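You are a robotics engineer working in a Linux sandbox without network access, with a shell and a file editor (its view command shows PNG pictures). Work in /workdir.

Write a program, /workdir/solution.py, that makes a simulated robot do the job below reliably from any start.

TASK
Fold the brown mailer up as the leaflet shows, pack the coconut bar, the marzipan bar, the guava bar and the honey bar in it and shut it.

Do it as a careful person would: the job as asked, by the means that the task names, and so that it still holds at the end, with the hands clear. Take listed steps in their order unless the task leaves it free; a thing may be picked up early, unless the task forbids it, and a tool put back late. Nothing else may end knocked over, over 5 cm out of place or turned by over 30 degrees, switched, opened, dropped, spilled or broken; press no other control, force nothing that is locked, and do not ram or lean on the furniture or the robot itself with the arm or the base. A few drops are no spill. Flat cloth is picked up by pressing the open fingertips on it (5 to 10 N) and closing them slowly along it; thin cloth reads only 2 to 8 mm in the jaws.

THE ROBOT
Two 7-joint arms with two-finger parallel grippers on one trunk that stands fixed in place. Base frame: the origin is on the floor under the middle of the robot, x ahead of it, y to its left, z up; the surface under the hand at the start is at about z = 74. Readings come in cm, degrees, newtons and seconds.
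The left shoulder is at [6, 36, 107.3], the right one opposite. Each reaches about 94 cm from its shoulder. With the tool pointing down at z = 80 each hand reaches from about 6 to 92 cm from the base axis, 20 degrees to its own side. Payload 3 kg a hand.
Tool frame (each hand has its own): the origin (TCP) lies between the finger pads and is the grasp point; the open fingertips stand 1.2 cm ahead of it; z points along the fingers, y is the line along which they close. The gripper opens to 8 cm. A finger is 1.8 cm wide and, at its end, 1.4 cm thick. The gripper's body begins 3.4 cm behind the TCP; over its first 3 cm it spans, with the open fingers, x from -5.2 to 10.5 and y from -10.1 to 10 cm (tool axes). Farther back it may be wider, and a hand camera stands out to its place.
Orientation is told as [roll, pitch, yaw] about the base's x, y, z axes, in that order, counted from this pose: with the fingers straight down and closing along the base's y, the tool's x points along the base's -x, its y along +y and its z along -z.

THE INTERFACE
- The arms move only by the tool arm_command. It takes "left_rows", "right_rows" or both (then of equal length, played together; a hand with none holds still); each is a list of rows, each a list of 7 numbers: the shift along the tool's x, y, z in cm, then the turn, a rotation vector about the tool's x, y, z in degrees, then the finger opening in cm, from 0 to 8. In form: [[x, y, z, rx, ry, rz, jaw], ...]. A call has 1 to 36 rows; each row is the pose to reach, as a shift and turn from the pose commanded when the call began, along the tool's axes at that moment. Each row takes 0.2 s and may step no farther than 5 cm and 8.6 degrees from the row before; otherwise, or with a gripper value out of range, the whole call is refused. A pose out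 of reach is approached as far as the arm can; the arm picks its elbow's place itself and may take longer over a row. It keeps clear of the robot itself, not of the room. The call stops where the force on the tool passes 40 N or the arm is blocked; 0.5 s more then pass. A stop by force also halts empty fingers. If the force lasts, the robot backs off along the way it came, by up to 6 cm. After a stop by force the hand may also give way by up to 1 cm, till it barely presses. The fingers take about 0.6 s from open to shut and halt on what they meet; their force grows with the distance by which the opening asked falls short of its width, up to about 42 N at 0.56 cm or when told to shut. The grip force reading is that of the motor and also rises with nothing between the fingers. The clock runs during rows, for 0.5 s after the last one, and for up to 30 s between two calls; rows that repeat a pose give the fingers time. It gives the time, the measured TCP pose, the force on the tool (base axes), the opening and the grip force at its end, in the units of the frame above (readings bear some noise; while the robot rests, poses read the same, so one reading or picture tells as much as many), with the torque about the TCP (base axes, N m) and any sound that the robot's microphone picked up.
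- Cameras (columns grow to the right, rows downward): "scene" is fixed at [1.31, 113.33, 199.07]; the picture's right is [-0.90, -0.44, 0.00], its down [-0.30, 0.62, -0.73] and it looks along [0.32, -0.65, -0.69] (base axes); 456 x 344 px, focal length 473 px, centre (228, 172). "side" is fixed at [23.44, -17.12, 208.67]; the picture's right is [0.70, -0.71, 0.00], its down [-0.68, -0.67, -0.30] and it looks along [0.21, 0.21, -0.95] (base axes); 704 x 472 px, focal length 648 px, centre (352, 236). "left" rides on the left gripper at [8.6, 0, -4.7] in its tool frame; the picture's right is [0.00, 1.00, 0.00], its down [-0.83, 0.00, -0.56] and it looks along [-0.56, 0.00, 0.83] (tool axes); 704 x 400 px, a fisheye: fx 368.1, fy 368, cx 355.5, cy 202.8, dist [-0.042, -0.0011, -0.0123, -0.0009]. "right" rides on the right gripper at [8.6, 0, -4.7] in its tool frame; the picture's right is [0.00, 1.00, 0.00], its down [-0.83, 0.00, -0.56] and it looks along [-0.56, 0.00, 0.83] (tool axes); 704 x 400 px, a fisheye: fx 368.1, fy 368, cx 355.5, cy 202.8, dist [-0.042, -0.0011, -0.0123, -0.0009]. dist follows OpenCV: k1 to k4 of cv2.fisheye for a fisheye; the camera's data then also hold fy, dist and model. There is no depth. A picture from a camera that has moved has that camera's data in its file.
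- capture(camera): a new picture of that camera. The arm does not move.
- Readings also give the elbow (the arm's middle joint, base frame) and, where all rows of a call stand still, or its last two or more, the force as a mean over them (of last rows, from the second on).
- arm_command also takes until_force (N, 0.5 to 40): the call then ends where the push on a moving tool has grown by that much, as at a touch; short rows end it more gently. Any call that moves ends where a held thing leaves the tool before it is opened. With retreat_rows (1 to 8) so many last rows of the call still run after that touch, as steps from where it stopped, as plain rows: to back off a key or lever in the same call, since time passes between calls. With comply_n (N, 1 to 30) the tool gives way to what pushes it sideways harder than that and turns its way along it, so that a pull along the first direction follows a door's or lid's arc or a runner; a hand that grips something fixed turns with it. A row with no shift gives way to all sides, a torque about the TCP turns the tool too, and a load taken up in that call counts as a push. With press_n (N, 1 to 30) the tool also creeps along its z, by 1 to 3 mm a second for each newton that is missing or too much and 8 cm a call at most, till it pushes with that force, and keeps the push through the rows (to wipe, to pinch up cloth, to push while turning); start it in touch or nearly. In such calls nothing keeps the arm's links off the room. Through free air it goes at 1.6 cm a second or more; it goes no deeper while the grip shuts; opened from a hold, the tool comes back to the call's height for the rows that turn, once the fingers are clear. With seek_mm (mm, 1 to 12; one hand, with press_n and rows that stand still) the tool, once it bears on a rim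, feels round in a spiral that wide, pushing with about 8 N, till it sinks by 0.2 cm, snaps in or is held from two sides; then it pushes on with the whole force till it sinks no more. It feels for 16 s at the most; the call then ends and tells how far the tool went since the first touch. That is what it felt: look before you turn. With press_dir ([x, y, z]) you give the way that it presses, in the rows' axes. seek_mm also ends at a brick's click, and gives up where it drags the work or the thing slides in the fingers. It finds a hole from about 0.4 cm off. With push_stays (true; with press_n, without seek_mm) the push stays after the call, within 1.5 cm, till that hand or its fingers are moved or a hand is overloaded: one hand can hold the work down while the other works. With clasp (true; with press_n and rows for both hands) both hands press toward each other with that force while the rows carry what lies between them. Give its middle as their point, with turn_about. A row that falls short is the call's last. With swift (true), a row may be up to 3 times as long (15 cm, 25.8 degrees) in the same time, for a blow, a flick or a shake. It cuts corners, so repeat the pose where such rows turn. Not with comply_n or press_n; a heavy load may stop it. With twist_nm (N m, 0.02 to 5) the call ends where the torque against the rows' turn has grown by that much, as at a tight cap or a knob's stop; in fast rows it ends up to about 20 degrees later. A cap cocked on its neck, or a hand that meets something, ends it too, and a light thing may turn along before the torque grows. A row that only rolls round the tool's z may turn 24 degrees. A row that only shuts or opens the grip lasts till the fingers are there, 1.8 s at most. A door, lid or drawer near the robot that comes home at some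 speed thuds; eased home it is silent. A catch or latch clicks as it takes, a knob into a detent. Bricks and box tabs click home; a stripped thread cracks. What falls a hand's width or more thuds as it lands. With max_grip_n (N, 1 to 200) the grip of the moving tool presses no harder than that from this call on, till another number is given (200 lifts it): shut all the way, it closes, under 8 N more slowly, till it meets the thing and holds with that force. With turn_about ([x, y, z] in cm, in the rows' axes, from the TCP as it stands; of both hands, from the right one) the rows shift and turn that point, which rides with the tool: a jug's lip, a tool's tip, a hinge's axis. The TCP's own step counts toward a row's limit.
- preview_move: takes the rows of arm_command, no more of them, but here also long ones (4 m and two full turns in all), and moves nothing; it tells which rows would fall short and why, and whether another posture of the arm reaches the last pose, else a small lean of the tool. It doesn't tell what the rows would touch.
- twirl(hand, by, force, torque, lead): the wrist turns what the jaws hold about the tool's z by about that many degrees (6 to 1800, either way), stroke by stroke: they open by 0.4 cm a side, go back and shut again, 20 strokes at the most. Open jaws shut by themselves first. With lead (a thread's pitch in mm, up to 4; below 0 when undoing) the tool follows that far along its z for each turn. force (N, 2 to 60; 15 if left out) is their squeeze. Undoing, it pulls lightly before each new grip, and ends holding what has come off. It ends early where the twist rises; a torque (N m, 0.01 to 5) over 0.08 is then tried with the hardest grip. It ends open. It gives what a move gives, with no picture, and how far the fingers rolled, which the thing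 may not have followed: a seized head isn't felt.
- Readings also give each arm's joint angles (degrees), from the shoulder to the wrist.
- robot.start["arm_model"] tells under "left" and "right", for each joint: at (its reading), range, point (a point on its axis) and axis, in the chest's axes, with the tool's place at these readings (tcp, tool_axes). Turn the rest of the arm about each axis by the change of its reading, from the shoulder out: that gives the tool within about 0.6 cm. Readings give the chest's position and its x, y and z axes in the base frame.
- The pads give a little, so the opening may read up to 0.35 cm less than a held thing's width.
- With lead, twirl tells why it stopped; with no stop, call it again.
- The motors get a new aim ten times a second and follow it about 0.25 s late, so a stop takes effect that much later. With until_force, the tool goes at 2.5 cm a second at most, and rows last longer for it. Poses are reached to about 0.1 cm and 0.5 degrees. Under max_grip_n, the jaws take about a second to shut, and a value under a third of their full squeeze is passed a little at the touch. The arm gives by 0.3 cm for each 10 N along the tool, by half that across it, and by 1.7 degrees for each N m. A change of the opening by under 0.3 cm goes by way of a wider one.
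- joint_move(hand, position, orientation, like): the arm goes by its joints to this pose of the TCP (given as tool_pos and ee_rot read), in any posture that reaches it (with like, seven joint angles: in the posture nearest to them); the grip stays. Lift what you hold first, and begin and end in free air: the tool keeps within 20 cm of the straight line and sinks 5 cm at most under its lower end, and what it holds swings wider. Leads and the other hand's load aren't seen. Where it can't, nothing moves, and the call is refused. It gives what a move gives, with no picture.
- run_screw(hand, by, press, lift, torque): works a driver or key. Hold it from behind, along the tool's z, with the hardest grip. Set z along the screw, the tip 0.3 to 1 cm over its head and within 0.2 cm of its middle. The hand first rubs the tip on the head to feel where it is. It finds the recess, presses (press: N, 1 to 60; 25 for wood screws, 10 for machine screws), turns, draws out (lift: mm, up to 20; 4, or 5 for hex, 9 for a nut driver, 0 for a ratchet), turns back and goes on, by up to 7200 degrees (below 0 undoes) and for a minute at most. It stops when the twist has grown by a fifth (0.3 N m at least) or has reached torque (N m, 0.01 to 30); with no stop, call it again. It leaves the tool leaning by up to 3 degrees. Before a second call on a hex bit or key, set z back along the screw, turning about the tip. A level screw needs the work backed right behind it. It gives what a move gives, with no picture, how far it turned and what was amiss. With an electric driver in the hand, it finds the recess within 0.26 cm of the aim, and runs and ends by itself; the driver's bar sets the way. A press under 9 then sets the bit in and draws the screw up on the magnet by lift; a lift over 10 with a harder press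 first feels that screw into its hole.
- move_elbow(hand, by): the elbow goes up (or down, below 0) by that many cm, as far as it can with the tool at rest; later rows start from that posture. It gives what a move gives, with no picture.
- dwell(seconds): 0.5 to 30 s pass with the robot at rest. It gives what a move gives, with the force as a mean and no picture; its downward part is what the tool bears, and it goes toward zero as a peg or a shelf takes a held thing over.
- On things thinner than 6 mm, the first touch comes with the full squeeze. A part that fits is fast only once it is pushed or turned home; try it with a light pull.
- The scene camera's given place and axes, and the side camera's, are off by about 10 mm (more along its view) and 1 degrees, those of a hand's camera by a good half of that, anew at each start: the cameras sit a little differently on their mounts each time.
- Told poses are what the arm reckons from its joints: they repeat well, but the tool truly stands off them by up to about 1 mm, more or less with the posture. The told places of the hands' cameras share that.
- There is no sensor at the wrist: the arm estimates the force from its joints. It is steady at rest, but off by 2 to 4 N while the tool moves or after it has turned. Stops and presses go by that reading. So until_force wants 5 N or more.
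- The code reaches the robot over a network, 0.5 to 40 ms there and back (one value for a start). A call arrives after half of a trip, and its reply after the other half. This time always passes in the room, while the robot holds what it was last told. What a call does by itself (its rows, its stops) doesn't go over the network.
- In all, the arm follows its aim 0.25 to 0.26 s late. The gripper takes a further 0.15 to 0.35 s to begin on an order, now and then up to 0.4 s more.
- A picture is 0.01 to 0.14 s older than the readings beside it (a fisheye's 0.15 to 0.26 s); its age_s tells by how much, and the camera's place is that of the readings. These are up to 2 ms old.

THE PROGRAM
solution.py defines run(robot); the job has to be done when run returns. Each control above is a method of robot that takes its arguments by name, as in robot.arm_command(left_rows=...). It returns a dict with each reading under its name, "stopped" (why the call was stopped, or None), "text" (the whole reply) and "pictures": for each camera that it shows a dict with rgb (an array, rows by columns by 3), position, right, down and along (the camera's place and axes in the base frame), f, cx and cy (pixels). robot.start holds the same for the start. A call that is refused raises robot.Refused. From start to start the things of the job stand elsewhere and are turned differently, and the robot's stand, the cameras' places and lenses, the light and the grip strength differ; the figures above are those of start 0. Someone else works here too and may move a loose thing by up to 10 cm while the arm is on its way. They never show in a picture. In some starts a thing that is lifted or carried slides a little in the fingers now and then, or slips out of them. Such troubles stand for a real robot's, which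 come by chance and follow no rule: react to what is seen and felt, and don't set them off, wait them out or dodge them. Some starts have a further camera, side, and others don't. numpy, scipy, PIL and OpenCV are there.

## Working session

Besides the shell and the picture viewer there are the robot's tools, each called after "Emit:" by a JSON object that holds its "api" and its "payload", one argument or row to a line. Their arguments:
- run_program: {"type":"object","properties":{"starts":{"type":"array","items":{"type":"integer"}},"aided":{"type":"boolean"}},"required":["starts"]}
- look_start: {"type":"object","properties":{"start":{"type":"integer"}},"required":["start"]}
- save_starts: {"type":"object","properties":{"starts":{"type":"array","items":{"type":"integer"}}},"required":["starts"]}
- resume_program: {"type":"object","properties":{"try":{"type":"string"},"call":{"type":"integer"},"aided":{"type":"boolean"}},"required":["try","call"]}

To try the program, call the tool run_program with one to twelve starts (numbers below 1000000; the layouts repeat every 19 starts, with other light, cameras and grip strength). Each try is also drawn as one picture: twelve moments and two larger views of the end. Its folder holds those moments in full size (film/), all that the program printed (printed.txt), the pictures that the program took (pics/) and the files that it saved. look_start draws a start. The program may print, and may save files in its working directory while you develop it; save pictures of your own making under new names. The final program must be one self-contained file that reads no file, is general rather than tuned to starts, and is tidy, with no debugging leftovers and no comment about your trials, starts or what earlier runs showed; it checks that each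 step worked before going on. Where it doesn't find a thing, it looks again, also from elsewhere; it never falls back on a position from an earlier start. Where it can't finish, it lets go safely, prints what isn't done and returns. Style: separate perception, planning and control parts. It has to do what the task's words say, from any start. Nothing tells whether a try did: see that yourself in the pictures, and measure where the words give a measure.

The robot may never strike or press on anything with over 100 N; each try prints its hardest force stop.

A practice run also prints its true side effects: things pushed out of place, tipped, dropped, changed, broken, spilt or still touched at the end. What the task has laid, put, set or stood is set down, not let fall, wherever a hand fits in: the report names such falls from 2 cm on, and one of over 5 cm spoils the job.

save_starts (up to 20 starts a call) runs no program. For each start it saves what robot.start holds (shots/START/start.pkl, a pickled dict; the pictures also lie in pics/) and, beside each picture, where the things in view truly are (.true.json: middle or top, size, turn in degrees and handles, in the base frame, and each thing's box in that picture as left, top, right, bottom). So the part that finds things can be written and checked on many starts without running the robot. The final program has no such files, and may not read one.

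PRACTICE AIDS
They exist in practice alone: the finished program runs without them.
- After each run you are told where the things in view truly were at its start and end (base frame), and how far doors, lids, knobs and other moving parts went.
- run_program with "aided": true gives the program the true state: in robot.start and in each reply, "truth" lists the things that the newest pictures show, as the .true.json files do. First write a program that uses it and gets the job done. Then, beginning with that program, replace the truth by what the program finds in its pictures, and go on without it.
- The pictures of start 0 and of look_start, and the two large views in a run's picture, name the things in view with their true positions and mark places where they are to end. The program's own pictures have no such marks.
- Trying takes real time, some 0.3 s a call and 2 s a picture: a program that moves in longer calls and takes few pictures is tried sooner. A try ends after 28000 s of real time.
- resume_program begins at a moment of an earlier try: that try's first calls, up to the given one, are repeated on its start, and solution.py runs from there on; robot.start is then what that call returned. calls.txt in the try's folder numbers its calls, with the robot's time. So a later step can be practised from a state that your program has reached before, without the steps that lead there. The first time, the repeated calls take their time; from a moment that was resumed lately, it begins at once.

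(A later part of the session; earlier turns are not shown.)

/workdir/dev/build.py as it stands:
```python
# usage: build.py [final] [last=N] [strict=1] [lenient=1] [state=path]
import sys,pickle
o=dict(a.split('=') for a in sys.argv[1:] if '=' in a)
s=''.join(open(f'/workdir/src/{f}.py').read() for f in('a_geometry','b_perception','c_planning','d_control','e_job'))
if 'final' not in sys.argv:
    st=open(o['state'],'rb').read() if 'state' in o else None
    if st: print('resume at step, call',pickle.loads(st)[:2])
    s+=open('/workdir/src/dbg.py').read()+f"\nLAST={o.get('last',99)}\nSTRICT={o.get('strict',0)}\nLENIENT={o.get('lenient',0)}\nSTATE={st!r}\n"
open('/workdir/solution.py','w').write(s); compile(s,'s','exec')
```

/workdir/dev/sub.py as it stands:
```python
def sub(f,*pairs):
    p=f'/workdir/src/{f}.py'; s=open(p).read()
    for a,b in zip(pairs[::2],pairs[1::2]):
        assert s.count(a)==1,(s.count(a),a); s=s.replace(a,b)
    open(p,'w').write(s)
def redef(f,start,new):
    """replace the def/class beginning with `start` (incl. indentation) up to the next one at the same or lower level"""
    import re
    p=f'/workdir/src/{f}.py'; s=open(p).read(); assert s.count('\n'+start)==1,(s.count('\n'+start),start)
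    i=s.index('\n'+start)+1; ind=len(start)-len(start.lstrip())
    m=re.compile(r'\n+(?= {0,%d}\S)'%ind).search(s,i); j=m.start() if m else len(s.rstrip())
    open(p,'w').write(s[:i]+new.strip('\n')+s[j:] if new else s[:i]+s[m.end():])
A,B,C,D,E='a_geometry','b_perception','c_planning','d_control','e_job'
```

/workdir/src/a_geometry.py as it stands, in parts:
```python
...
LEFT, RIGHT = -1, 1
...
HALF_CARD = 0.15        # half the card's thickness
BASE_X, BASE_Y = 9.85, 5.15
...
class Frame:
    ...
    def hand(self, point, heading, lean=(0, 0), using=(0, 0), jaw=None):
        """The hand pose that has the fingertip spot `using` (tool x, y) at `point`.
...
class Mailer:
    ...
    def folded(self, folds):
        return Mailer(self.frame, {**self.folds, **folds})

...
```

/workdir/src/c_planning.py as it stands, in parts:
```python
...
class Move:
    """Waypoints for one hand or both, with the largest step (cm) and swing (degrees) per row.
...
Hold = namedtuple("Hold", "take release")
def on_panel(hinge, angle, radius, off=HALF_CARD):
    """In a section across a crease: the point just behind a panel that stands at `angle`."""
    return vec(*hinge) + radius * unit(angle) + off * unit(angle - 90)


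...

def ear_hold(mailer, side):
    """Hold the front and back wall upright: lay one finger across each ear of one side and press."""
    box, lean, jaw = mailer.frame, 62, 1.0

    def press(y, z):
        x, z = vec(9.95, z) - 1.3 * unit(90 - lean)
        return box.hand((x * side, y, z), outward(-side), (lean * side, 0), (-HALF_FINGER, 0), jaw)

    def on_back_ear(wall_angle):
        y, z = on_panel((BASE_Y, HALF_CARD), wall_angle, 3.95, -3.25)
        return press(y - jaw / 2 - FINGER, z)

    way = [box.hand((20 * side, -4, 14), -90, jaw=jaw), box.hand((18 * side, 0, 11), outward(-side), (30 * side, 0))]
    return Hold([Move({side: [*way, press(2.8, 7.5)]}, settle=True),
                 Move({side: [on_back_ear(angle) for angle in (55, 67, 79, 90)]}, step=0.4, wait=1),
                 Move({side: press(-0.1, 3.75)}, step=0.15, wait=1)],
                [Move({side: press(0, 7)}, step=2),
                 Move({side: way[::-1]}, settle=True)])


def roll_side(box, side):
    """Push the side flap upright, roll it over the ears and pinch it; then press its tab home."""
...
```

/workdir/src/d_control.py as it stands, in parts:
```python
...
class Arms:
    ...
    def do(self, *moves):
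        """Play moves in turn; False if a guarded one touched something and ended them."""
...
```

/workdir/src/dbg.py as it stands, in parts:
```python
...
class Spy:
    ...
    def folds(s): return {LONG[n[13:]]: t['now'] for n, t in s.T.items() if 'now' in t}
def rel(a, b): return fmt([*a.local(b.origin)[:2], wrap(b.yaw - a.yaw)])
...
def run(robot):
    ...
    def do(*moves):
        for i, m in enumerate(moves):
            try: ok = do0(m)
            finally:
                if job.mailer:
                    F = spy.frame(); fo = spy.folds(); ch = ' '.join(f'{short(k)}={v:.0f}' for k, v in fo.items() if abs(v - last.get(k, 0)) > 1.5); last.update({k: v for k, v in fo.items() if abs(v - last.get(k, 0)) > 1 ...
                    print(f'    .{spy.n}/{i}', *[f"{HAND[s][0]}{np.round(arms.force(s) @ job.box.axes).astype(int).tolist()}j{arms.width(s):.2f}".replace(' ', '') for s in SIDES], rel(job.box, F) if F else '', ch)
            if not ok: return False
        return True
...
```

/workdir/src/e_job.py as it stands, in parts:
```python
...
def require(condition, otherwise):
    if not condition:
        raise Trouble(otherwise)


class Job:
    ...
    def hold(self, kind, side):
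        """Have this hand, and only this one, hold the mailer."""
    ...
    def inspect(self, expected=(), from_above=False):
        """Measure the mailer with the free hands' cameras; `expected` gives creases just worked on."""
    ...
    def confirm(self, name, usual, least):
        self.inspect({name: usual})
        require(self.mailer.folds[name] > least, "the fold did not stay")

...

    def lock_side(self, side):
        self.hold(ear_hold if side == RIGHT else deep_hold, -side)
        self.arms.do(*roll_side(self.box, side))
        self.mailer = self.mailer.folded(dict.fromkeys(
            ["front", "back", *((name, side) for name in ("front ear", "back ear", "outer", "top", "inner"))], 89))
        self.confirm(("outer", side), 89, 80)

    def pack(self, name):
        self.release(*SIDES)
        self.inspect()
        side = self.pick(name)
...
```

```bash
cd /workdir && d=runs/$(ls runs | tail -1); echo $d; cut -c1-200 $d/log.txt
```

```text
runs/061_start0
== 9 lock the right wall call 160 t=325
    .161/0 l[0,5,-3]j0.95 r[0,0,5]j0.24 [-0.0,-0.1,-0.2] rfe=84 ro=29 F=90 rbe=80 B=57 lfe=84 lbe=79 lo=29
    .162/1 l[-3,5,6]j0.95 r[1,-1,7]j0.24 [-0.0,-0.1,-0.2] lbe=75 lo=20
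    .163/2 l[-4,3,13]j0.88 r[1,0,7]j0.24 [-0.0,-0.1,-0.2] 
    .164/0 l[-4,2,13]j0.88 r[2,2,-2]j7.94 [-0.0,-0.1,-0.2] 
    .165/1 l[-4,3,14]j0.88 r[0,-1,-1]j7.94 [-0.0,-0.1,-0.7] B=75 lw=-20
    .166/2 l[-3,3,14]j0.88 r[-2,1,-3]j7.94 [-0.0,-0.1,-0.8] L=-3 lw=-19
    .167/0 l[-3,2,13]j0.86 r[-1,-3,0]j0.00 [0.1,-0.1,-0.8] lw=-8
    .168/1 l[-2,3,12]j0.86 r[2,-3,0]j0.00 [0.1,-0.2,-1.3] rfe=89 ro=87 rt=7 ri=6
    .169/2 l[-2,3,12]j0.86 r[1,0,4]j4.07 [0.1,-0.2,-1.3] ro=89 rt=69 rbe=96 ri=23 lfe=86
    .170/3 l[-2,4,12]j0.86 r[1,-2,4]j3.65 [0.1,-0.2,-1.3] ro=90 rbe=99 ri=45
    .171/4 l[-3,4,12]j0.86 r[4,-4,1]j2.68 [-0.0,-0.2,-1.3] rfe=91 rt=62 rbe=96 ri=78
    .172/5 l[-2,3,11]j0.86 r[-2,-2,5]j2.64 [-0.0,-0.2,-1.3] rfe=89 ro=88 rt=60 rbe=89 ri=91
    .173/6 l[-1,5,11]j0.86 r[-2,-2,2]j3.61 [-0.0,-0.2,-1.3] rt=57
  !! 174 ['stopped in row 3 (right hand): the held thing left the tool']
    .175/7 l[-1,4,15]j0.90 r[-1,0,3]j1.76 [0.1,-0.3,-1.3] rt=55 ri=109
  !! 176 ['stopped in row 3 (right hand): the held thing left the tool']
    .177/8 l[-2,5,10]j0.90 r[1,-1,3]j1.47 [0.3,-0.3,-0.8] ro=90 rt=50 ri=118 lfe=80 lo=17
    .178/9 l[-3,6,12]j0.88 r[5,-1,2]j1.17 [0.2,-0.3,-0.8] rt=57
    .179/10 l[-3,5,10]j0.88 r[-2,-2,2]j1.67 [0.2,-0.3,-0.8] rt=60 ri=112 lbe=73
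    .180/11 l[-3,4,10]j0.88 r[0,-1,1]j0.99 [0.2,-0.3,-0.8] rt=61 ri=118
    .181/12 l[-2,4,8]j0.86 r[4,-6,23]j1.03 [0.2,-0.3,-0.8] rt=67 ri=112
    .182/13 l[-2,4,9]j0.86 r[2,-3,13]j3.04 [0.2,-0.3,-0.8] ri=98
    .183/14 l[-1,5,5]j0.92 r[-1,-2,-1]j3.04 [0.8,-0.3,-0.8] rt=37 B=80 lfe=76 L=-1 lbe=69
    .184/0 l[-1,4,6]j0.92 r[-1,0,-1]j8.01 [0.9,-0.3,-0.9] 
  look 185 q=0.50 1s moved [-0.7,0.0,2.3] err [-1.6,0.4,3.2] B=87(80) lfe=85(75) lbe=85(69) lw=-2(-8) lo=29(19) ro=57(90) rt=89(37) ri=89(98)
TROUBLE the mailer does not look as it should
  folds rfe=90 ro=90 F=88 rt=37 rbe=90 ri=98 B=80 lfe=75 lbe=69 lo=19 lw=-8
```

```bash
cd /workdir && ls runs/061_start0/film runs/061_start0/pics | tail -30; cat dev/mont.py
```

```text
runs/061_start0/film:
00_325s.png
01_325s.png
02_346s.png
03_346s.png
04_346s.png
05_346s.png
06_364s.png
07_364s.png
08_364s.png
09_364s.png
10_381s.png
11_381s.png

runs/061_start0/pics:
196_left.json
196_left.png
223_right.json
223_right.png
224_left.json
224_left.png
225_right.json
225_right.png
#!/usr/bin/env python3
# usage: mont.py out cols width files...   (hand camera pictures are turned by 180 deg)
import sys,cv2,numpy as np,os
out,cols,w=sys.argv[1],int(sys.argv[2]),int(sys.argv[3]); ims=[]
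for f in sys.argv[4:]:
    im=cv2.imread(f)
    if f.endswith(('_left.png','_right.png')): im=im[::-1,::-1]
    im=cv2.resize(im,(w,int(im.shape[0]*w/im.shape[1])),interpolation=cv2.INTER_AREA if w<im.shape[1] else cv2.INTER_CUBIC)
    cv2.putText(im,os.path.basename(f)[:-4],(5,16),0,.5,(0,255,255),1); ims.append(im)
h=max(i.shape[0] for i in ims); ims=[np.pad(i,((0,h-i.shape[0]),(0,0),(0,0))) for i in ims]
while len(ims)%cols: ims.append(ims[0]*0)
cv2.imwrite(out,np.vstack([np.hstack(ims[i:i+cols]) for i in range(0,len(ims),cols)]))
```

View /workdir/runs/061_start0/film.png

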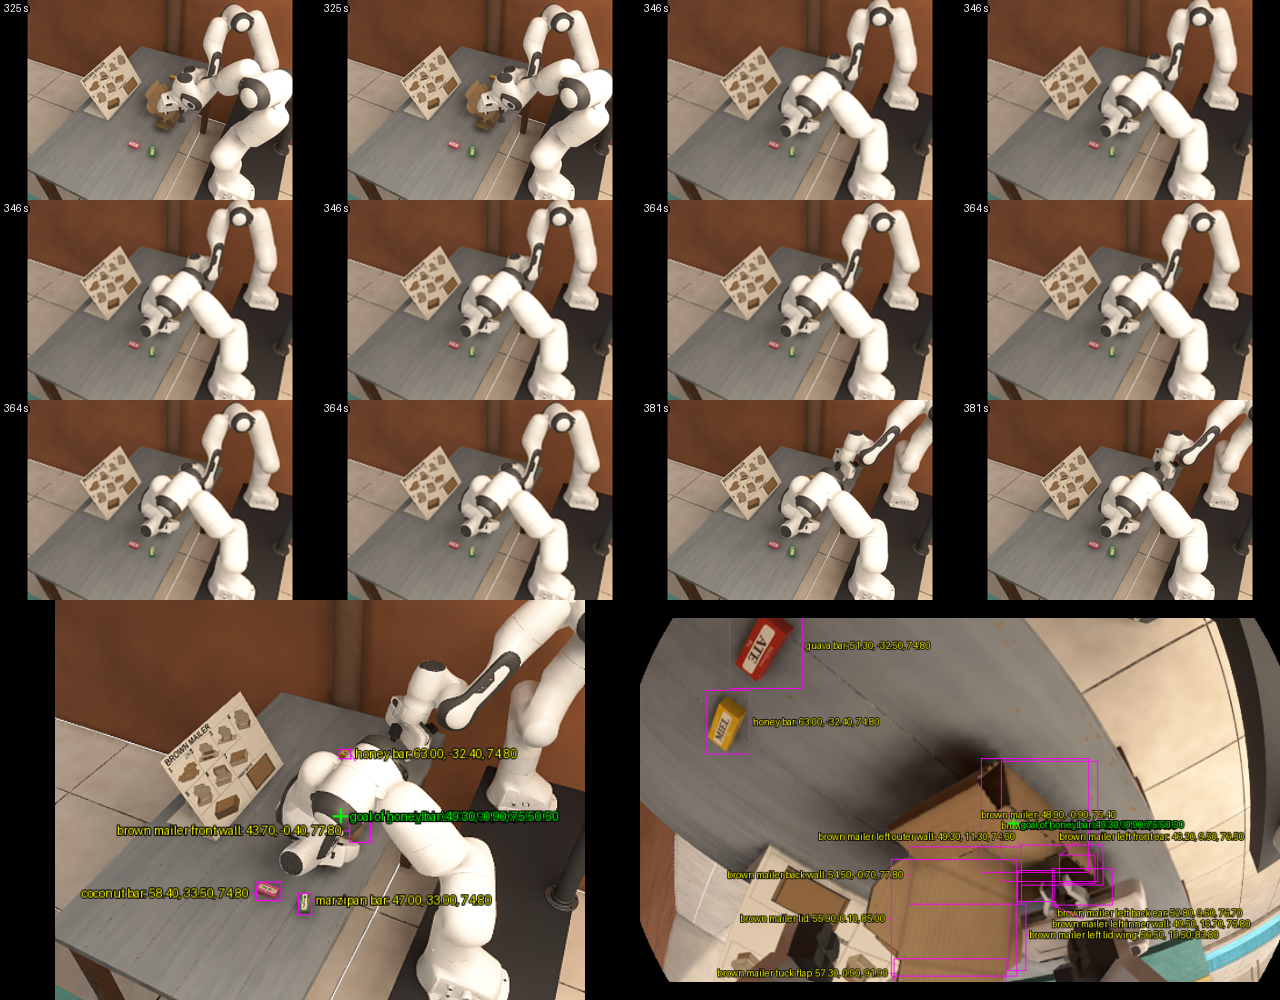

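```bash
cd /workdir
grep -h "look\|^==" runs/059_start16/log.txt | tail -14 | cut -c1-150
cat > /tmp/e.py <<'EOF'
exec(open('dev/sub.py').read())
redef(C,'def ear_hold','''
def ear_hold(mailer, side):
    """Hold the front and back wall upright by pressing on both ear tips of one side.

    The fingers take the back ear down till they meet the front one, and draw both over the base.
    """
    box, start = mailer.frame, min(mailer.folds["back"], 86)

    def press(y, z, x=10.15):
        return box.hand((x * side, y, z), 45 * side - 90, (12 * side, 0), jaw=0)

    def on_back_ear(wall_angle, above=0):
        y, z = on_panel((BASE_Y, HALF_CARD), wall_angle, 3.28, -3.85)
        return press(y - 1.53, z + above)

    beside = box.hand((16 * side, -2, 11), 45 * side - 90, jaw=0)
    return Hold([Move({side: [beside, on_back_ear(start, 1.5)]}, settle=True),
                 Move({side: map(on_back_ear, np.linspace(start, 86, 4))}, step=0.4, wait=1),
                 Move({side: [press(0, 3.4), press(0, 3.35, 9.6)]}, step=0.2, wait=1)],
                [Move({side: [press(0, 7), beside]}, step=2, settle=True)])
''')
redef(E,'    def lock_side','''
    def lock_side(self, side):
        self.hold(ear_hold if side == RIGHT else deep_hold, -side)
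        self.inspect({"front": 87, "back": 87})
        require(min(self.mailer.folds["front"], self.mailer.folds["back"]) > 76, "a wall slipped from the hold")
        self.arms.do(*roll_side(self.box, side))
        self.mailer = self.mailer.folded(dict.fromkeys(
            ["front", "back", *((name, side) for name in ("front ear", "back ear", "outer", "top", "inner"))], 89))
        self.confirm(("outer", side), 89, 80)
''')
sub('dbg',"rel(job.box, F) if F else '', ch)","rel(job.box, F) if F else '', f\"z{spy.T['brown mailer']['centre'][2] - 74.1:.1f}\".replace('z0.0', '').replace('z-0.0', '') if F else '', ch)")
EOF
python3 /tmp/e.py && python3 dev/build.py last=14 strict=1 state=runs/059_start0/state9.pkl
```

```text
  look 120 q=0.93 1s moved [0.1,0.6,-0.9] err [-0.1,-0.0,0.1] F=50(50) B=22(23)
== 4 raise the back wall call 120 t=212
  look 129 q=0.94 1s moved [-0.0,0.0,-0.2] err [-0.1,0.1,-0.1] F=49(50) B=66(23)
== 5 fold the ears on the right call 129 t=235
  look 146 q=0.76 0s moved [-0.0,-0.0,0.2] err [-0.1,-0.0,0.1] rfe=84(84) rbe=85(156)
== 6 raise the flap on the right call 146 t=278
  look 155 q=0.74 0s moved [0.1,0.1,0.9] err [-0.1,-0.0,0.6] rbe=85(80) ro=29(29)
== 7 fold the ears on the left call 155 t=294
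  look 171 q=0.75 0s moved [-0.1,0.0,0.0] err [-0.0,-0.0,-0.0] lfe=85(84) lbe=85(156) rbe=85(79)
== 8 raise the flap on the left call 171 t=336
  look 180 q=0.76 0s moved [-0.1,0.0,-0.1] err [-0.1,-0.1,-0.1] lbe=85(80) lo=29(29) rbe=85(79)
== 9 lock the right wall call 180 t=353
  look 204 q=0.27 1s moved [0.5,-1.7,1.6] err [-1.5,-1.8,0.3] F=89(50) B=89(65) lfe=85(70) lbe=85(75) lo=29(20) rfe=89(81) ro=0(89) rt=89(47) ri=89(59
TROUBLE the mailer does not look as it should
resume at step, call (9, 160)
```

Emit:
{"api": "resume_program", "payload": {
  "try": "059_start0",
  "call": 160,
  "aided": true
}}

```text
start 0: the program ran to its end; ended at 552 s after 116 calls; force stops 0; side effects: none; picture: runs/062_start0/film.png
truly, at the start (base frame, cm): brown mailer middle [46.9, 6.9, 74.1], turned -70.0 degrees; coconut bar middle [59.1, 29.3, 74.8], turned 174.0 degrees; brown mailer inside top [47.3, 7.1, 74.3], turned -70.0 degrees; marzipan bar middle [47.0, 33.0, 74.8], turned 114.0 degrees; guava bar middle [51.0, -27.0, 74.8], turned 122.0 degrees; honey bar middle [74.7, -16.6, 74.8], turned -131.0 degrees; brown mailer left back ear middle [49.8, 20.5, 74.1], turned to 0.0 degrees (shut 90.0, open 0.0); brown mailer left lid wing middle [57.5, 22.0, 74.1], turned to 0.0 degrees (shut 90.0, open 0.0); brown mailer left inner wall middle [40.7, 23.6, 74.1], turned to 0.0 degrees (shut 90.0, open 0.0); brown mailer left wall top middle [41.6, 21.1, 74.1], turned to 0.0 degrees (shut 90.0, open 0.0); brown mailer left outer wall middle [42.6, 18.5, 74.1], turned to -0.0 degrees (shut 90.0, open 0.0); brown mailer right inner wall middle [53.1, -9.7, 74.1], turned to 0.0 degrees (shut 90.0, open 0.0); brown mailer right wall top middle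 [52.2, -7.2, 74.1], turned to 0.0 degrees (shut 90.0, open 0.0); brown mailer left front ear middle [35.8, 15.3, 74.1], turned to -0.0 degrees (shut 90.0, open 0.0); brown mailer back wall middle [54.0, 9.6, 74.1], turned to -0.0 degrees (shut 90.0, open 0.0); brown mailer lid middle [61.0, 12.2, 74.1], turned to -0.0 degrees (shut 90.0, open 0.0)
truly, at the end (base frame, cm): brown mailer middle [49.4, -0.3, 74.1], turned -92.0 degrees; coconut bar middle [48.7, 5.3, 75.1], turned 178.0 degrees; brown mailer inside top [49.8, -0.3, 74.3], turned -92.0 degrees; marzipan bar middle [48.7, 1.5, 75.1], turned 178.0 degrees; guava bar middle [48.4, -5.8, 75.1], turned -1.0 degrees; honey bar middle [48.5, -2.0, 75.1], turned 177.0 degrees; brown mailer right lid wing middle [54.9, -11.0, 84.1], turned to 0.5 degrees (shut 90.0, open 0.0); brown mailer right wall top middle [49.1, -9.8, 79.0], turned to 90.8 degrees (shut 90.0, open 0.0); brown mailer right outer wall middle [49.1, -10.1, 76.6], turned to 89.4 degrees (shut 90.0, open 0.0); brown mailer right inner wall middle [49.1, -9.4, 76.7], turned to 88.4 degrees (shut 90.0, open 0.0); brown mailer left lid wing middle [55.8, 9.9, 84.1], turned to 0.1 degrees (shut 90.0, open 0.0); brown mailer lid middle [55.3, -0.5, 84.0], turned to -0.2 degrees (shut 90.0, open 0.0); brown mailer left wall top middle [49.8, 9.2, 79.1], turned to 89.7 degrees (shut 90.0, open 0.0); brown mailer tuck flap middle [55.9, -0.6, 91.1], turned to 0.2 degrees (shut 90.0, open 0.0); brown mailer front wall middle [44.3, -0.1, 76.6], turned to 89.3 degrees (shut 90.0, open 0.0); brown mailer back wall middle [54.8, -0.5, 76.6], turned to 85.7 degrees (shut 90.0, open 0.0)
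truly, parts that move: brown mailer left back ear turns from 90 (shut) to 0 (open) degrees: 0 at the start, 0 to 91.3 on the way, 89.4 at the end; brown mailer left lid wing turns from 90 (shut) to 0 (open) degrees: 0 at the start, 0 to 0.1 on the way, 0.1 at the end; brown mailer left inner wall turns from 90 (shut) to 0 (open) degrees: 0 at the start, 0 to 108.2 on the way, 89.5 at the end; brown mailer left wall top turns from 90 (shut) to 0 (open) degrees: 0 at the start, 0 to 97.7 on the way, 89.7 at the end; brown mailer left outer wall turns from 90 (shut) to 0 (open) degrees: -0 at the start, -0 to 90.2 on the way, 89.4 at the end; brown mailer right inner wall turns from 90 (shut) to 0 (open) degrees: 0 at the start, 0 to 110 on the way, 88.4 at the end; brown mailer right wall top turns from 90 (shut) to 0 (open) degrees: 0 at the start, 0 to 98.1 on the way, 90.8 at the end; brown mailer left front ear turns from 90 (shut) to 0 (open) degrees: -0 at the start, -0 to 93.2 on the way, 89.4 at the end
```

```bash
cd /workdir && d=runs/$(ls runs | tail -1); echo $d; cut -c1-200 $d/log.txt
```

```text
runs/062_start0
== 9 lock the right wall call 160 t=325
    .161/0 l[-2,1,1]j0.00 r[2,0,6]j0.26 [-0.0,-0.1,-0.2] z0.1 rfe=84 ro=29 F=90 rbe=80 B=57 lfe=84 lbe=79 lo=29
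    .162/1 l[-1,-1,5]j0.00 r[1,0,4]j0.24 [-0.0,0.0,-0.2]  
    .163/2 l[-4,-4,13]j0.00 r[0,1,2]j0.24 [-0.0,0.0,-0.2]  lfe=91 lbe=85
    .164/0 l[-3,-3,13]j0.00 r[0,0,-1]j7.94 [-0.0,0.0,-0.7]  
    .165/1 l[-3,-3,12]j0.00 r[-1,-1,-3]j7.94 [-0.0,0.0,-0.8]  B=85
    .166/2 l[-3,-3,12]j0.00 r[0,1,-2]j7.94 [-0.0,0.0,-0.8]  
    .167/0 l[-3,-1,13]j0.00 r[0,-2,0]j7.94 [-0.0,0.0,-0.8]  
  look 168 q=0.85 0s moved [0.1,0.1,-0.7] err [0.1,0.1,0.1] F=85(89) B=86(85) lfe=85(92)
    .169/0 l[-2,-1,12]j0.00 r[1,-2,1]j0.00 [-0.1,-0.1,-0.1]  lbe=86
    .170/1 l[-2,-1,11]j0.00 r[3,-4,0]j0.00 [-0.1,-0.1,-0.1] z0.1 ro=86 rt=7 ri=6
    .171/2 l[-1,0,12]j0.00 r[1,-1,2]j4.07 [-0.1,-0.1,-0.1]  rfe=90 ro=90 rt=80 rbe=90 ri=10 lfe=93
    .172/3 l[-1,-1,11]j0.00 r[2,-1,4]j3.65 [-0.1,-0.1,-0.1]  rt=97 ri=13
    .173/4 l[-2,-1,11]j0.00 r[-1,-2,4]j3.26 [-0.1,-0.1,-0.1]  ro=88 ri=32
    .174/5 l[-2,0,10]j0.00 r[-2,-4,4]j2.66 [-0.1,-0.1,-0.1]  ro=90 rbe=91 ri=52 lbe=88
    .175/6 l[-1,0,10]j0.00 r[-4,-3,1]j2.24 [-0.1,-0.1,-0.1]  rbe=89 ri=59
    .176/7 l[-2,1,10]j0.00 r[-4,-3,2]j1.91 [0.1,-0.1,-0.1]  rt=94 ri=66 lfe=91 lbe=86
    .177/8 l[0,2,9]j0.00 r[-4,0,2]j1.63 [0.2,-0.1,-0.1]  rt=82 ri=84
    .178/9 l[-2,2,9]j0.00 r[-2,-1,2]j1.12 [0.2,-0.1,-0.1]  rt=70 ri=105
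    .179/10 l[-1,2,8]j0.00 r[-3,-2,1]j1.76 [0.2,-0.1,-0.1]  rt=76 ri=94 lfe=88 lbe=84
  !! 180 ['stopped in row 3 (right hand): the held thing left the tool']
    .181/11 l[-1,0,13]j0.00 r[2,-1,1]j0.90 [0.2,-0.1,-0.1] z0.1 ri=104 lfe=90 lbe=86
  !! 182 ['heard: click']
    .182/12 l[-2,2,12]j0.00 r[5,-5,14]j1.08 [0.1,-0.1,-0.1]  rt=91 ri=88
    .183/13 l[-2,1,12]j0.00 r[1,-1,4]j2.97 [0.1,-0.1,-0.1]  
    .184/14 l[-1,0,13]j0.00 r[-2,-2,0]j2.97 [0.1,-0.1,-0.1]  
    .185/0 l[-1,1,13]j0.00 r[0,0,-1]j7.96 [0.1,-0.1,-0.1]  B=87
  look 186 q=0.87 0s moved [0.1,0.0,-0.3] err [-0.0,0.1,-0.2] lfe=85(91) ro=89(90)
== 10 lock the left wall call 186 t=377
    .187/0 l[-1,1,13]j0.00 r[0,1,-1]j3.50 [0.0,-0.1,0.2] z0.1 
    .188/1 l[-1,2,13]j0.00 r[2,1,1]j3.50 [0.0,-0.1,0.2]  
    .189/2 l[-2,2,13]j0.00 r[2,0,2]j0.26 [0.0,0.0,0.2] z0.1 
    .190/0 l[0,1,0]j0.00 r[1,0,3]j0.26 [0.0,0.0,0.2] z0.1 lfe=84
    .191/0 l[-2,2,-1]j8.01 r[2,0,2]j0.26 [0.0,0.1,0.2] z0.1 
  look 192 q=0.65 1s moved [0.1,0.1,-0.1] err [0.1,0.0,-0.3] F=87(89) B=86(85) lbe=85(79)
    .193/0 l[0,2,0]j0.00 r[-1,0,1]j0.26 [-0.1,-0.0,0.3] z0.1 B=85 lbe=79
    .194/1 l[-2,2,1]j0.00 r[2,-1,0]j0.26 [-0.1,-0.0,-0.2] z0.1 lfe=89 lbe=89 lt=7 lo=88 li=6
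    .195/2 l[-1,1,3]j4.05 r[0,0,-2]j0.26 [-0.1,-0.0,-0.2] z0.1 lt=80 lo=90 li=10
    .196/3 l[-1,3,2]j3.63 r[1,0,-3]j0.26 [-0.1,-0.0,0.3] z0.1 lbe=91 lt=93 li=16
    .197/4 l[-1,2,3]j3.23 r[-1,-1,-2]j0.26 [-0.1,-0.1,0.3] z0.1 lt=96 li=32
    .198/5 l[-1,3,2]j2.55 r[-1,0,-2]j0.26 [-0.1,-0.0,0.3] z0.1 lt=98 li=49
    .199/6 l[-1,2,1]j2.20 r[-1,1,-3]j0.26 [-0.1,-0.0,0.3] z0.1 li=57
    .200/7 l[-1,2,2]j1.91 r[-2,0,-2]j0.26 [-0.1,-0.0,0.3]  lt=96 li=64
    .201/8 l[2,2,2]j1.67 r[-2,-1,-2]j0.26 [-0.1,-0.1,0.3] z0.1 lt=84 li=79
  !! 202 ['stopped in row 3 (left hand): the held thing left the tool']
    .203/9 l[2,1,0]j1.06 r[-3,1,0]j0.26 [0.0,-0.1,-0.2]  lt=70 li=108
    .204/10 l[-1,2,1]j1.45 r[0,-1,1]j0.26 [0.0,-0.1,-0.2] z0.1 
    .205/11 l[0,2,-1]j2.31 r[-1,-1,0]j0.26 [0.0,-0.1,-0.2]  lt=77 li=102
  !! 206 ['heard: click']
    .206/12 l[-3,-2,13]j0.97 r[0,-1,1]j0.26 [0.0,-0.1,-0.2]  lt=89 li=91
    .207/13 l[-1,1,3]j2.97 r[0,-1,2]j0.26 [0.0,-0.1,-0.2]  li=90
    .208/14 l[0,2,-2]j2.97 r[0,-1,2]j0.26 [0.0,-0.1,-0.2] z0.1 
    .209/0 l[-1,2,0]j7.96 r[0,-1,1]j0.26 [0.0,-0.1,-0.2] z0.1 
  look 210 q=0.62 1s moved [0.1,-0.0,-0.4] err [0.0,0.1,-0.2] lo=90(89)
== 11 pack the coconut bar call 210 t=424
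    .211/0 l[-1,1,0]j7.96 r[-1,0,0]j8.01 [-0.0,-0.1,0.2]  
    .212/1 l[-2,0,0]j7.96 r[0,2,-2]j8.01 [-0.0,-0.1,0.2]  
    .213/2 l[-1,1,0]j7.96 r[1,0,-2]j8.01 [-0.0,-0.1,0.2]  
    .214/0 l[-1,0,1]j7.96 r[-1,-1,0]j8.01 [-0.0,-0.1,0.2]  
  look 216 q=0.95 0s moved [-0.0,-0.0,0.3] err [0.0,0.1,0.1] F=88(89)
    .217/0 l[-1,0,1]j7.96 r[0,-1,-3]j8.01 [-0.0,-0.1,-0.1]  
    .219/0 l[-1,1,-1]j4.77 r[-1,-2,-2]j8.01 [-0.0,-0.1,-0.1]  
    .220/1 l[-1,0,1]j4.77 r[-1,-2,-2]j8.01 [-0.0,-0.1,-0.1]  
    .221/2 l[-1,0,2]j3.17 r[-1,-2,-2]j8.01 [-0.0,-0.1,-0.1]  
    .222/3 l[1,0,0]j3.17 r[-1,-3,-2]j8.01 [-0.0,-0.1,-0.1]  
    .223/0 l[0,0,1]j3.17 r[0,-2,0]j8.01 [-0.0,-0.1,-0.1]  
    .224/0 l[1,0,1]j3.17 r[-1,-1,-1]j8.01 [-0.0,-0.1,-0.1]  
    .225/0 l[1,0,1]j3.76 r[0,-1,-1]j8.01 [-0.0,-0.1,-0.1]  
    .226/1 l[1,0,0]j3.76 r[-2,-1,0]j8.01 [-0.0,-0.1,-0.1]  
    .227/2 l[1,1,0]j3.76 r[-2,-1,-1]j8.01 [-0.0,-0.1,-0.1]  
  bars c[-5.6,-0.9,1.1,0.2]
== 12 pack the marzipan bar call 227 t=459
    .228/0 l[0,0,1]j7.96 r[1,0,-2]j8.01 [-0.0,-0.1,-0.1]  
  look 231 q=0.95 0s moved [0.1,-0.0,-0.1] err [0.1,0.1,0.0] F=87(89)
    .232/0 l[0,-1,2]j7.96 r[-1,-1,0]j8.01 [-0.1,-0.1,-0.0]  
    .234/0 l[1,-1,1]j7.96 r[-1,1,0]j8.01 [-0.1,-0.1,-0.0]  
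    .236/0 l[0,-2,0]j7.96 r[0,-2,-1]j8.01 [-0.1,-0.1,-0.0]  
    .238/0 l[-1,0,1]j4.77 r[1,-2,-1]j8.01 [-0.1,-0.1,-0.0]  
    .239/1 l[0,-1,1]j4.77 r[2,-2,0]j8.01 [-0.1,-0.1,-0.0]  
    .240/2 l[1,-1,1]j3.17 r[1,-2,0]j8.01 [-0.1,-0.1,-0.0]  
    .241/3 l[2,0,0]j3.17 r[0,0,0]j8.01 [-0.1,-0.1,-0.0]  
    .242/0 l[2,0,-1]j3.17 r[0,-1,-2]j8.01 [-0.1,-0.1,-0.0]  
    .243/0 l[2,0,-1]j3.17 r[0,-1,-2]j8.01 [-0.1,-0.1,-0.0]  
    .244/0 l[1,0,0]j3.76 r[0,-1,-2]j8.01 [-0.1,-0.1,-0.0]  
    .245/1 l[2,0,-1]j3.76 r[0,0,-2]j8.01 [-0.1,-0.1,-0.0]  
    .246/2 l[2,0,-1]j3.76 r[-1,0,-1]j8.01 [-0.1,-0.1,-0.0]  
  bars c[-5.6,-0.9,1.1,0.2] m[-1.8,-0.8,1.1,0.2]
== 13 pack the guava bar call 246 t=492
    .247/0 l[2,-1,1]j7.96 r[0,-1,-3]j8.01 [-0.1,-0.1,-0.0]  
  look 250 q=0.93 0s moved [-0.1,0.1,0.1] err [-0.0,0.1,0.2] F=87(89)
    .251/0 l[1,0,0]j7.96 r[0,0,-1]j8.01 [0.0,-0.1,-0.1]  
    .253/0 l[1,-1,-1]j7.96 r[-2,-3,-1]j4.80 [0.0,-0.1,-0.1]  
    .254/1 l[2,-1,1]j7.96 r[2,1,3]j4.80 [0.0,-0.1,-0.1]  
    .255/2 l[2,-1,1]j7.96 r[2,0,2]j3.19 [0.0,-0.1,-0.1]  
    .256/3 l[1,0,1]j7.96 r[0,2,0]j3.19 [0.0,-0.1,-0.1]  
    .257/0 l[2,0,0]j7.96 r[2,1,1]j3.19 [0.0,-0.1,-0.2]  
    .258/0 l[1,-1,1]j7.96 r[1,-1,0]j3.19 [0.0,-0.1,-0.2]  
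    .259/0 l[1,-1,1]j7.96 r[0,-1,1]j3.81 [0.0,-0.1,-0.2]  
    .260/1 l[1,0,0]j7.96 r[0,1,1]j3.81 [0.0,-0.1,-0.2]  
    .261/2 l[1,-1,0]j7.96 r[1,0,-1]j3.81 [0.0,-0.1,-0.2]  
  bars c[-5.6,-0.9,1.1,0.3] m[-1.8,-0.8,1.1,0.3] g[5.5,-0.8,1.1,1.3]
== 14 pack the honey bar call 261 t=521
    .262/0 l[1,0,1]j7.96 r[2,2,-1]j7.99 [0.0,-0.1,-0.2]  
  look 265 q=0.93 0s moved [0.0,-0.0,-0.1] err [-0.0,0.1,0.1] F=87(89)
    .266/0 l[1,0,1]j7.96 r[1,3,0]j7.99 [0.0,-0.1,-0.1]  
    .268/0 l[1,-1,0]j7.96 r[1,1,1]j4.80 [0.0,-0.1,-0.0]  
    .269/1 l[1,-1,0]j7.96 r[0,-2,0]j4.80 [0.0,-0.1,-0.0]  
    .270/2 l[1,-1,-1]j7.96 r[0,-2,0]j3.17 [0.0,-0.1,-0.0]  
    .271/3 l[2,0,0]j7.96 r[0,0,-1]j3.17 [0.0,-0.1,-0.0]  
    .272/0 l[1,-1,0]j7.96 r[0,0,0]j3.17 [0.0,-0.1,-0.1]  
    .273/0 l[1,-1,1]j7.96 r[0,-1,2]j3.17 [0.0,-0.1,-0.1]  
    .274/0 l[1,-1,1]j7.96 r[0,0,2]j3.76 [0.0,-0.1,-0.1]  
    .275/1 l[2,-1,0]j7.96 r[1,1,-2]j3.76 [0.0,-0.1,-0.1]  
    .276/2 l[1,-1,1]j7.96 r[-1,0,-1]j3.76 [0.0,-0.1,-0.1]  
  bars c[-5.6,-0.9,1.1,0.3] m[-1.8,-0.8,1.1,0.3] g[5.5,-0.8,1.1,1.3] h[1.7,-0.8,1.1,-0.7]
== end call 276 t 551.6
  folds rfe=89 ro=89 F=89 rt=91 rbe=89 ri=88 B=86 lfe=89 lbe=89 lt=90 lo=89 li=90
```

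```bash
cd /workdir && tail -2 runs/062_start0/calls.txt; python3 dev/build.py strict=1 lenient=1 state=runs/062_start0/state15.pkl
```

```text
275 549.4 s arm_command
276 551.6 s arm_command
resume at step, call (15, 276)
```

Emit:
{"api": "resume_program", "payload": {
  "try": "062_start0",
  "call": 276,
  "aided": true
}}

```text
start 0: the program ran to its end; ended at 682 s after 62 calls; force stops 0; side effects: guava bar was let fall 3 cm into its place; picture: runs/063_start0/film.png
truly, at the start (base frame, cm): brown mailer middle [46.9, 6.9, 74.1], turned -70.0 degrees; coconut bar middle [59.1, 29.3, 74.8], turned 174.0 degrees; brown mailer inside top [47.3, 7.1, 74.3], turned -70.0 degrees; marzipan bar middle [47.0, 33.0, 74.8], turned 114.0 degrees; guava bar middle [51.0, -27.0, 74.8], turned 122.0 degrees; honey bar middle [74.7, -16.6, 74.8], turned -131.0 degrees; brown mailer left back ear middle [49.8, 20.5, 74.1], turned to 0.0 degrees (shut 90.0, open 0.0); brown mailer left lid wing middle [57.5, 22.0, 74.1], turned to 0.0 degrees (shut 90.0, open 0.0); brown mailer left inner wall middle [40.7, 23.6, 74.1], turned to 0.0 degrees (shut 90.0, open 0.0); brown mailer left wall top middle [41.6, 21.1, 74.1], turned to 0.0 degrees (shut 90.0, open 0.0); brown mailer left outer wall middle [42.6, 18.5, 74.1], turned to -0.0 degrees (shut 90.0, open 0.0); brown mailer right inner wall middle [53.1, -9.7, 74.1], turned to 0.0 degrees (shut 90.0, open 0.0); brown mailer right wall top middle [52.2, -7.2, 74.1], turned to 0.0 degrees (shut 90.0, open 0.0); brown mailer left front ear middle [35.8, 15.3, 74.1], turned to -0.0 degrees (shut 90.0, open 0.0); brown mailer back wall middle [54.0, 9.6, 74.1], turned to -0.0 degrees (shut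 90.0, open 0.0); brown mailer lid middle [61.0, 12.2, 74.1], turned to -0.0 degrees (shut 90.0, open 0.0)
truly, at the end (base frame, cm): brown mailer middle [50.3, -0.2, 74.1], turned -94.0 degrees; coconut bar middle [49.6, 5.7, 75.1], turned 176.0 degrees; brown mailer inside top [50.7, -0.2, 74.3], turned -94.0 degrees; guava bar middle [49.4, -28.2, 74.8], turned 1.0 degrees; honey bar middle [47.6, -13.6, 74.8], turned 178.0 degrees; brown mailer left wall top middle [51.0, 9.3, 79.1], turned to 89.4 degrees (shut 90.0, open 0.0); brown mailer right wall top middle [49.7, -9.7, 79.1], turned to 90.5 degrees (shut 90.0, open 0.0); brown mailer left front ear middle [47.8, 9.5, 76.7], turned to 89.4 degrees (shut 90.0, open 0.0); brown mailer right front ear middle [46.5, -9.4, 76.7], turned to 89.4 degrees (shut 90.0, open 0.0); brown mailer left outer wall middle [51.0, 9.7, 76.6], turned to 89.4 degrees (shut 90.0, open 0.0); brown mailer right outer wall middle [49.6, -10.0, 76.6], turned to 89.4 degrees (shut 90.0, open 0.0); brown mailer right lid wing middle [49.8, -8.8, 77.1], turned to 92.5 degrees (shut 90.0, open 0.0); brown mailer left lid wing middle [50.9, 8.2, 77.1], turned to 100.8 degrees (shut 90.0, open 0.0); brown mailer left inner wall middle [50.9, 9.0, 76.7], turned to 89.7 degrees (shut 90.0, open 0.0); brown mailer right inner wall middle [49.7, -9.3, 76.7], turned to 88.6 degrees (shut 90.0, open 0.0); brown mailer left back ear middle [53.8, 9.1, 76.4], turned to 89.4 degrees (shut 90.0, open 0.0)
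truly, parts that move: brown mailer left back ear turns from 90 (shut) to 0 (open) degrees: 0 at the start, 0 to 91.3 on the way, 89.4 at the end; brown mailer left lid wing turns from 90 (shut) to 0 (open) degrees: 0 at the start, 0 to 172 on the way, 100.8 at the end; brown mailer left inner wall turns from 90 (shut) to 0 (open) degrees: 0 at the start, 0 to 108.2 on the way, 89.7 at the end; brown mailer left wall top turns from 90 (shut) to 0 (open) degrees: 0 at the start, 0 to 97.7 on the way, 89.4 at the end; brown mailer left outer wall turns from 90 (shut) to 0 (open) degrees: -0 at the start, -0 to 90.2 on the way, 89.4 at the end; brown mailer right inner wall turns from 90 (shut) to 0 (open) degrees: 0 at the start, 0 to 110 on the way, 88.6 at the end; brown mailer right wall top turns from 90 (shut) to 0 (open) degrees: 0 at the start, 0 to 98.1 on the way, 90.5 at the end; brown mailer left front ear turns from 90 (shut) to 0 (open) degrees: -0 at the start, -0 to 93.2 on the way, 89.4 at the end
```

```bash
cd /workdir && d=runs/$(ls runs | tail -1); echo $d; cut -c1-200 $d/log.txt
```

```text
runs/063_start0
== 15 fold the tuck flap call 276 t=551
    .277/0 l[0,1,0]j7.96 r[-2,-1,-1]j7.99 [0.0,-0.1,-0.1]  rt=91 ro=89 rfe=89 ri=88 rbe=89 lt=90 lfe=89 lo=89 li=90
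  look 280 q=0.90 0s moved [0.0,-0.0,0.0] err [0.0,0.1,0.1] F=85
    .281/0 l[1,-1,0]j2.97 r[-2,1,-1]j7.99 [-0.0,-0.1,-0.1]  F=89 lbe=89 B=86
    .284/0 l[0,-1,1]j2.97 r[-1,1,-1]j7.99 [-0.0,-0.1,-0.1]  
    .285/0 l[0,-1,2]j0.26 r[-1,1,-2]j7.99 [-0.0,0.0,-0.1] z0.1 
    .286/0 l[1,-4,5]j0.26 r[-1,1,-2]j7.99 [-0.0,0.1,-0.1] z0.1 
    .287/0 l[1,-3,6]j0.26 r[-2,2,-2]j7.99 [-0.0,0.1,0.4]  
    .288/1 l[0,-5,4]j0.33 r[4,2,14]j8.01 [0.2,-0.4,-3.0]  L=12 T=91
    .289/2 l[1,-1,5]j0.26 r[-3,2,-2]j7.99 [0.1,0.1,-0.7]  L=-0
    .290/0 l[-1,-1,4]j0.26 r[0,3,-1]j7.99 [-0.0,0.1,-0.1]  
  look 291 q=0.84 0s moved [0.0,0.1,-0.4] err [0.0,0.0,-0.3] T=43(91)
== 16 fold the right wing call 291 t=577
    .292/0 l[1,-2,6]j0.26 r[-3,2,-2]j0.00 [-0.0,-0.0,0.3] z0.1 
    .293/1 l[-1,-1,8]j0.26 r[0,2,-2]j4.95 [-0.1,0.1,0.8] z0.1 rw=58
    .294/2 l[-2,-2,6]j0.26 r[2,3,-3]j0.51 [-0.1,-0.0,0.2] z0.1 rw=172 L=1
    .295/3 l[0,0,5]j0.26 r[0,3,-2]j7.94 [-0.1,-0.0,0.3] z0.1 rw=93 L=-0
    .296/4 l[-1,0,6]j0.26 r[-4,4,-3]j7.94 [-0.0,-0.0,0.3] z0.1 B=89
    .297/0 l[1,-2,7]j0.26 r[-2,1,-2]j7.94 [-0.0,-0.0,0.3] z0.1 
  look 298 q=0.84 0s moved [0.0,0.2,-0.3] err [0.0,0.2,-0.6] T=40(91) rw=96(93)
== 17 fold the left wing call 298 t=595
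    .299/0 l[0,-2,1]j2.97 r[-2,0,-1]j7.94 [-0.0,-0.2,0.6]  F=87
    .300/1 l[1,-1,0]j2.97 r[0,1,0]j7.94 [-0.1,-0.1,-0.1]  
    .301/0 l[0,-1,1]j2.97 r[-1,2,-4]j3.54 [-0.1,-0.1,-0.1]  T=40 F=84
    .304/0 l[1,-1,1]j2.97 r[0,2,-1]j3.54 [-0.1,-0.1,-0.1]  
    .305/0 l[0,-2,0]j2.97 r[-1,1,1]j0.26 [0.0,0.1,-0.1] z0.1 
    .306/0 l[0,-2,1]j2.97 r[0,2,2]j0.26 [0.0,0.1,-0.1]  
    .307/0 l[-1,-1,1]j0.00 r[0,0,5]j0.26 [-0.1,0.2,-0.1]  
    .308/1 l[-2,-1,0]j5.02 r[3,0,9]j0.26 [0.0,0.2,-0.1]  lw=58
    .309/2 l[-3,2,1]j0.62 r[1,-1,3]j0.26 [0.0,0.1,-0.1]  lw=172 L=4 T=34
    .310/3 l[-1,-1,0]j8.01 r[0,-1,8]j0.26 [-0.1,0.1,-0.1]  lw=101 L=-0
    .311/4 l[0,-1,0]j8.01 r[-1,0,8]j0.26 [-0.1,0.1,-0.1]  
    .312/0 l[2,0,0]j8.01 r[-1,0,4]j0.26 [-0.1,0.1,-0.1]  
  look 313 q=0.58 1s moved [0.0,0.2,0.1] err [0.1,0.1,0.1] F=89(84) lw=50(101)
  FAILED CHECK the fold did not stay
== 18 shut the lid call 313 t=629
    .314/0 l[1,-1,0]j8.01 r[-1,1,-2]j3.48 [-0.1,-0.1,-0.1]  
    .315/1 l[1,-1,0]j8.01 r[-2,2,-2]j3.48 [-0.1,-0.1,-0.1]  
    .316/0 l[1,-1,0]j8.01 r[-2,0,-2]j7.96 [-0.1,-0.1,-0.1]  
  look 319 q=0.89 0s moved [-0.1,-0.0,-0.1] err [0.0,0.1,-0.0] F=83(84) lw=50(101)
    .320/0 l[0,-2,1]j4.29 r[-2,2,-1]j7.96 [-0.0,-0.1,0.0]  
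    .321/1 l[1,-1,1]j4.29 r[-2,2,-1]j7.96 [-0.0,-0.1,0.0]  
    .322/2 l[-1,-1,3]j4.29 r[-1,2,-2]j7.96 [-0.1,0.5,0.7]  L=50 T=63 B=91
    .323/3 l[0,-3,3]j4.29 r[-1,4,0]j7.96 [-0.2,0.7,0.6]  T=59
    .324/4 l[1,-3,4]j4.31 r[0,6,-4]j7.96 [-0.1,0.6,-0.5]  
    .325/5 l[-1,-8,3]j4.38 r[0,9,-4]j7.96 [-0.1,0.7,-0.6]  L=75 T=99
    .326/6 l[0,0,4]j6.82 r[-2,4,-2]j7.96 [-0.1,0.3,-1.1]  T=97
    .327/7 l[1,-1,3]j6.80 r[-1,3,-3]j7.96 [-0.1,0.3,-1.1]  
    .328/8 l[0,-1,5]j6.82 r[-1,4,-3]j7.96 [-0.1,0.3,-1.1]  L=90 T=89
    .329/9 l[1,-1,0]j6.80 r[0,3,-3]j7.96 [-0.1,0.3,-1.1]  
    .330/0 l[1,0,-1]j8.01 r[-2,0,0]j7.96 [-0.1,0.3,-1.1]  
  look 332 q=0.96 0s moved [-0.1,0.3,-1.0] err [-0.0,0.0,0.1] F=83(84) L=83(90) lw=49(101)
    .333/0 l[2,0,0]j8.01 r[0,-1,-2]j7.96 [0.0,-0.0,-0.1]  
    .334/0 l[-2,-2,7]j8.01 r[0,0,-1]j7.96 [0.0,-0.0,-0.1]  L=92 T=88
    .335/0 l[-1,0,0]j8.01 r[-1,2,-1]j7.96 [0.0,-0.0,-0.1]  
    .336/0 l[-1,-1,0]j8.01 r[-1,2,0]j7.96 [0.0,-0.0,-0.1]  
  look 338 q=0.97 0s moved [0.0,0.1,-0.1] err [-0.0,0.1,0.0] F=83(84) L=83(92) lw=49(101)
  FAILED CHECK the fold did not stay
== end call 338 t 682.3
  folds rw=92 rt=90 ro=89 rfe=89 ri=89 rbe=89 lw=101 lt=89 lfe=89 L=92 lo=89 li=90 T=88 F=84 lbe=89 B=91
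```

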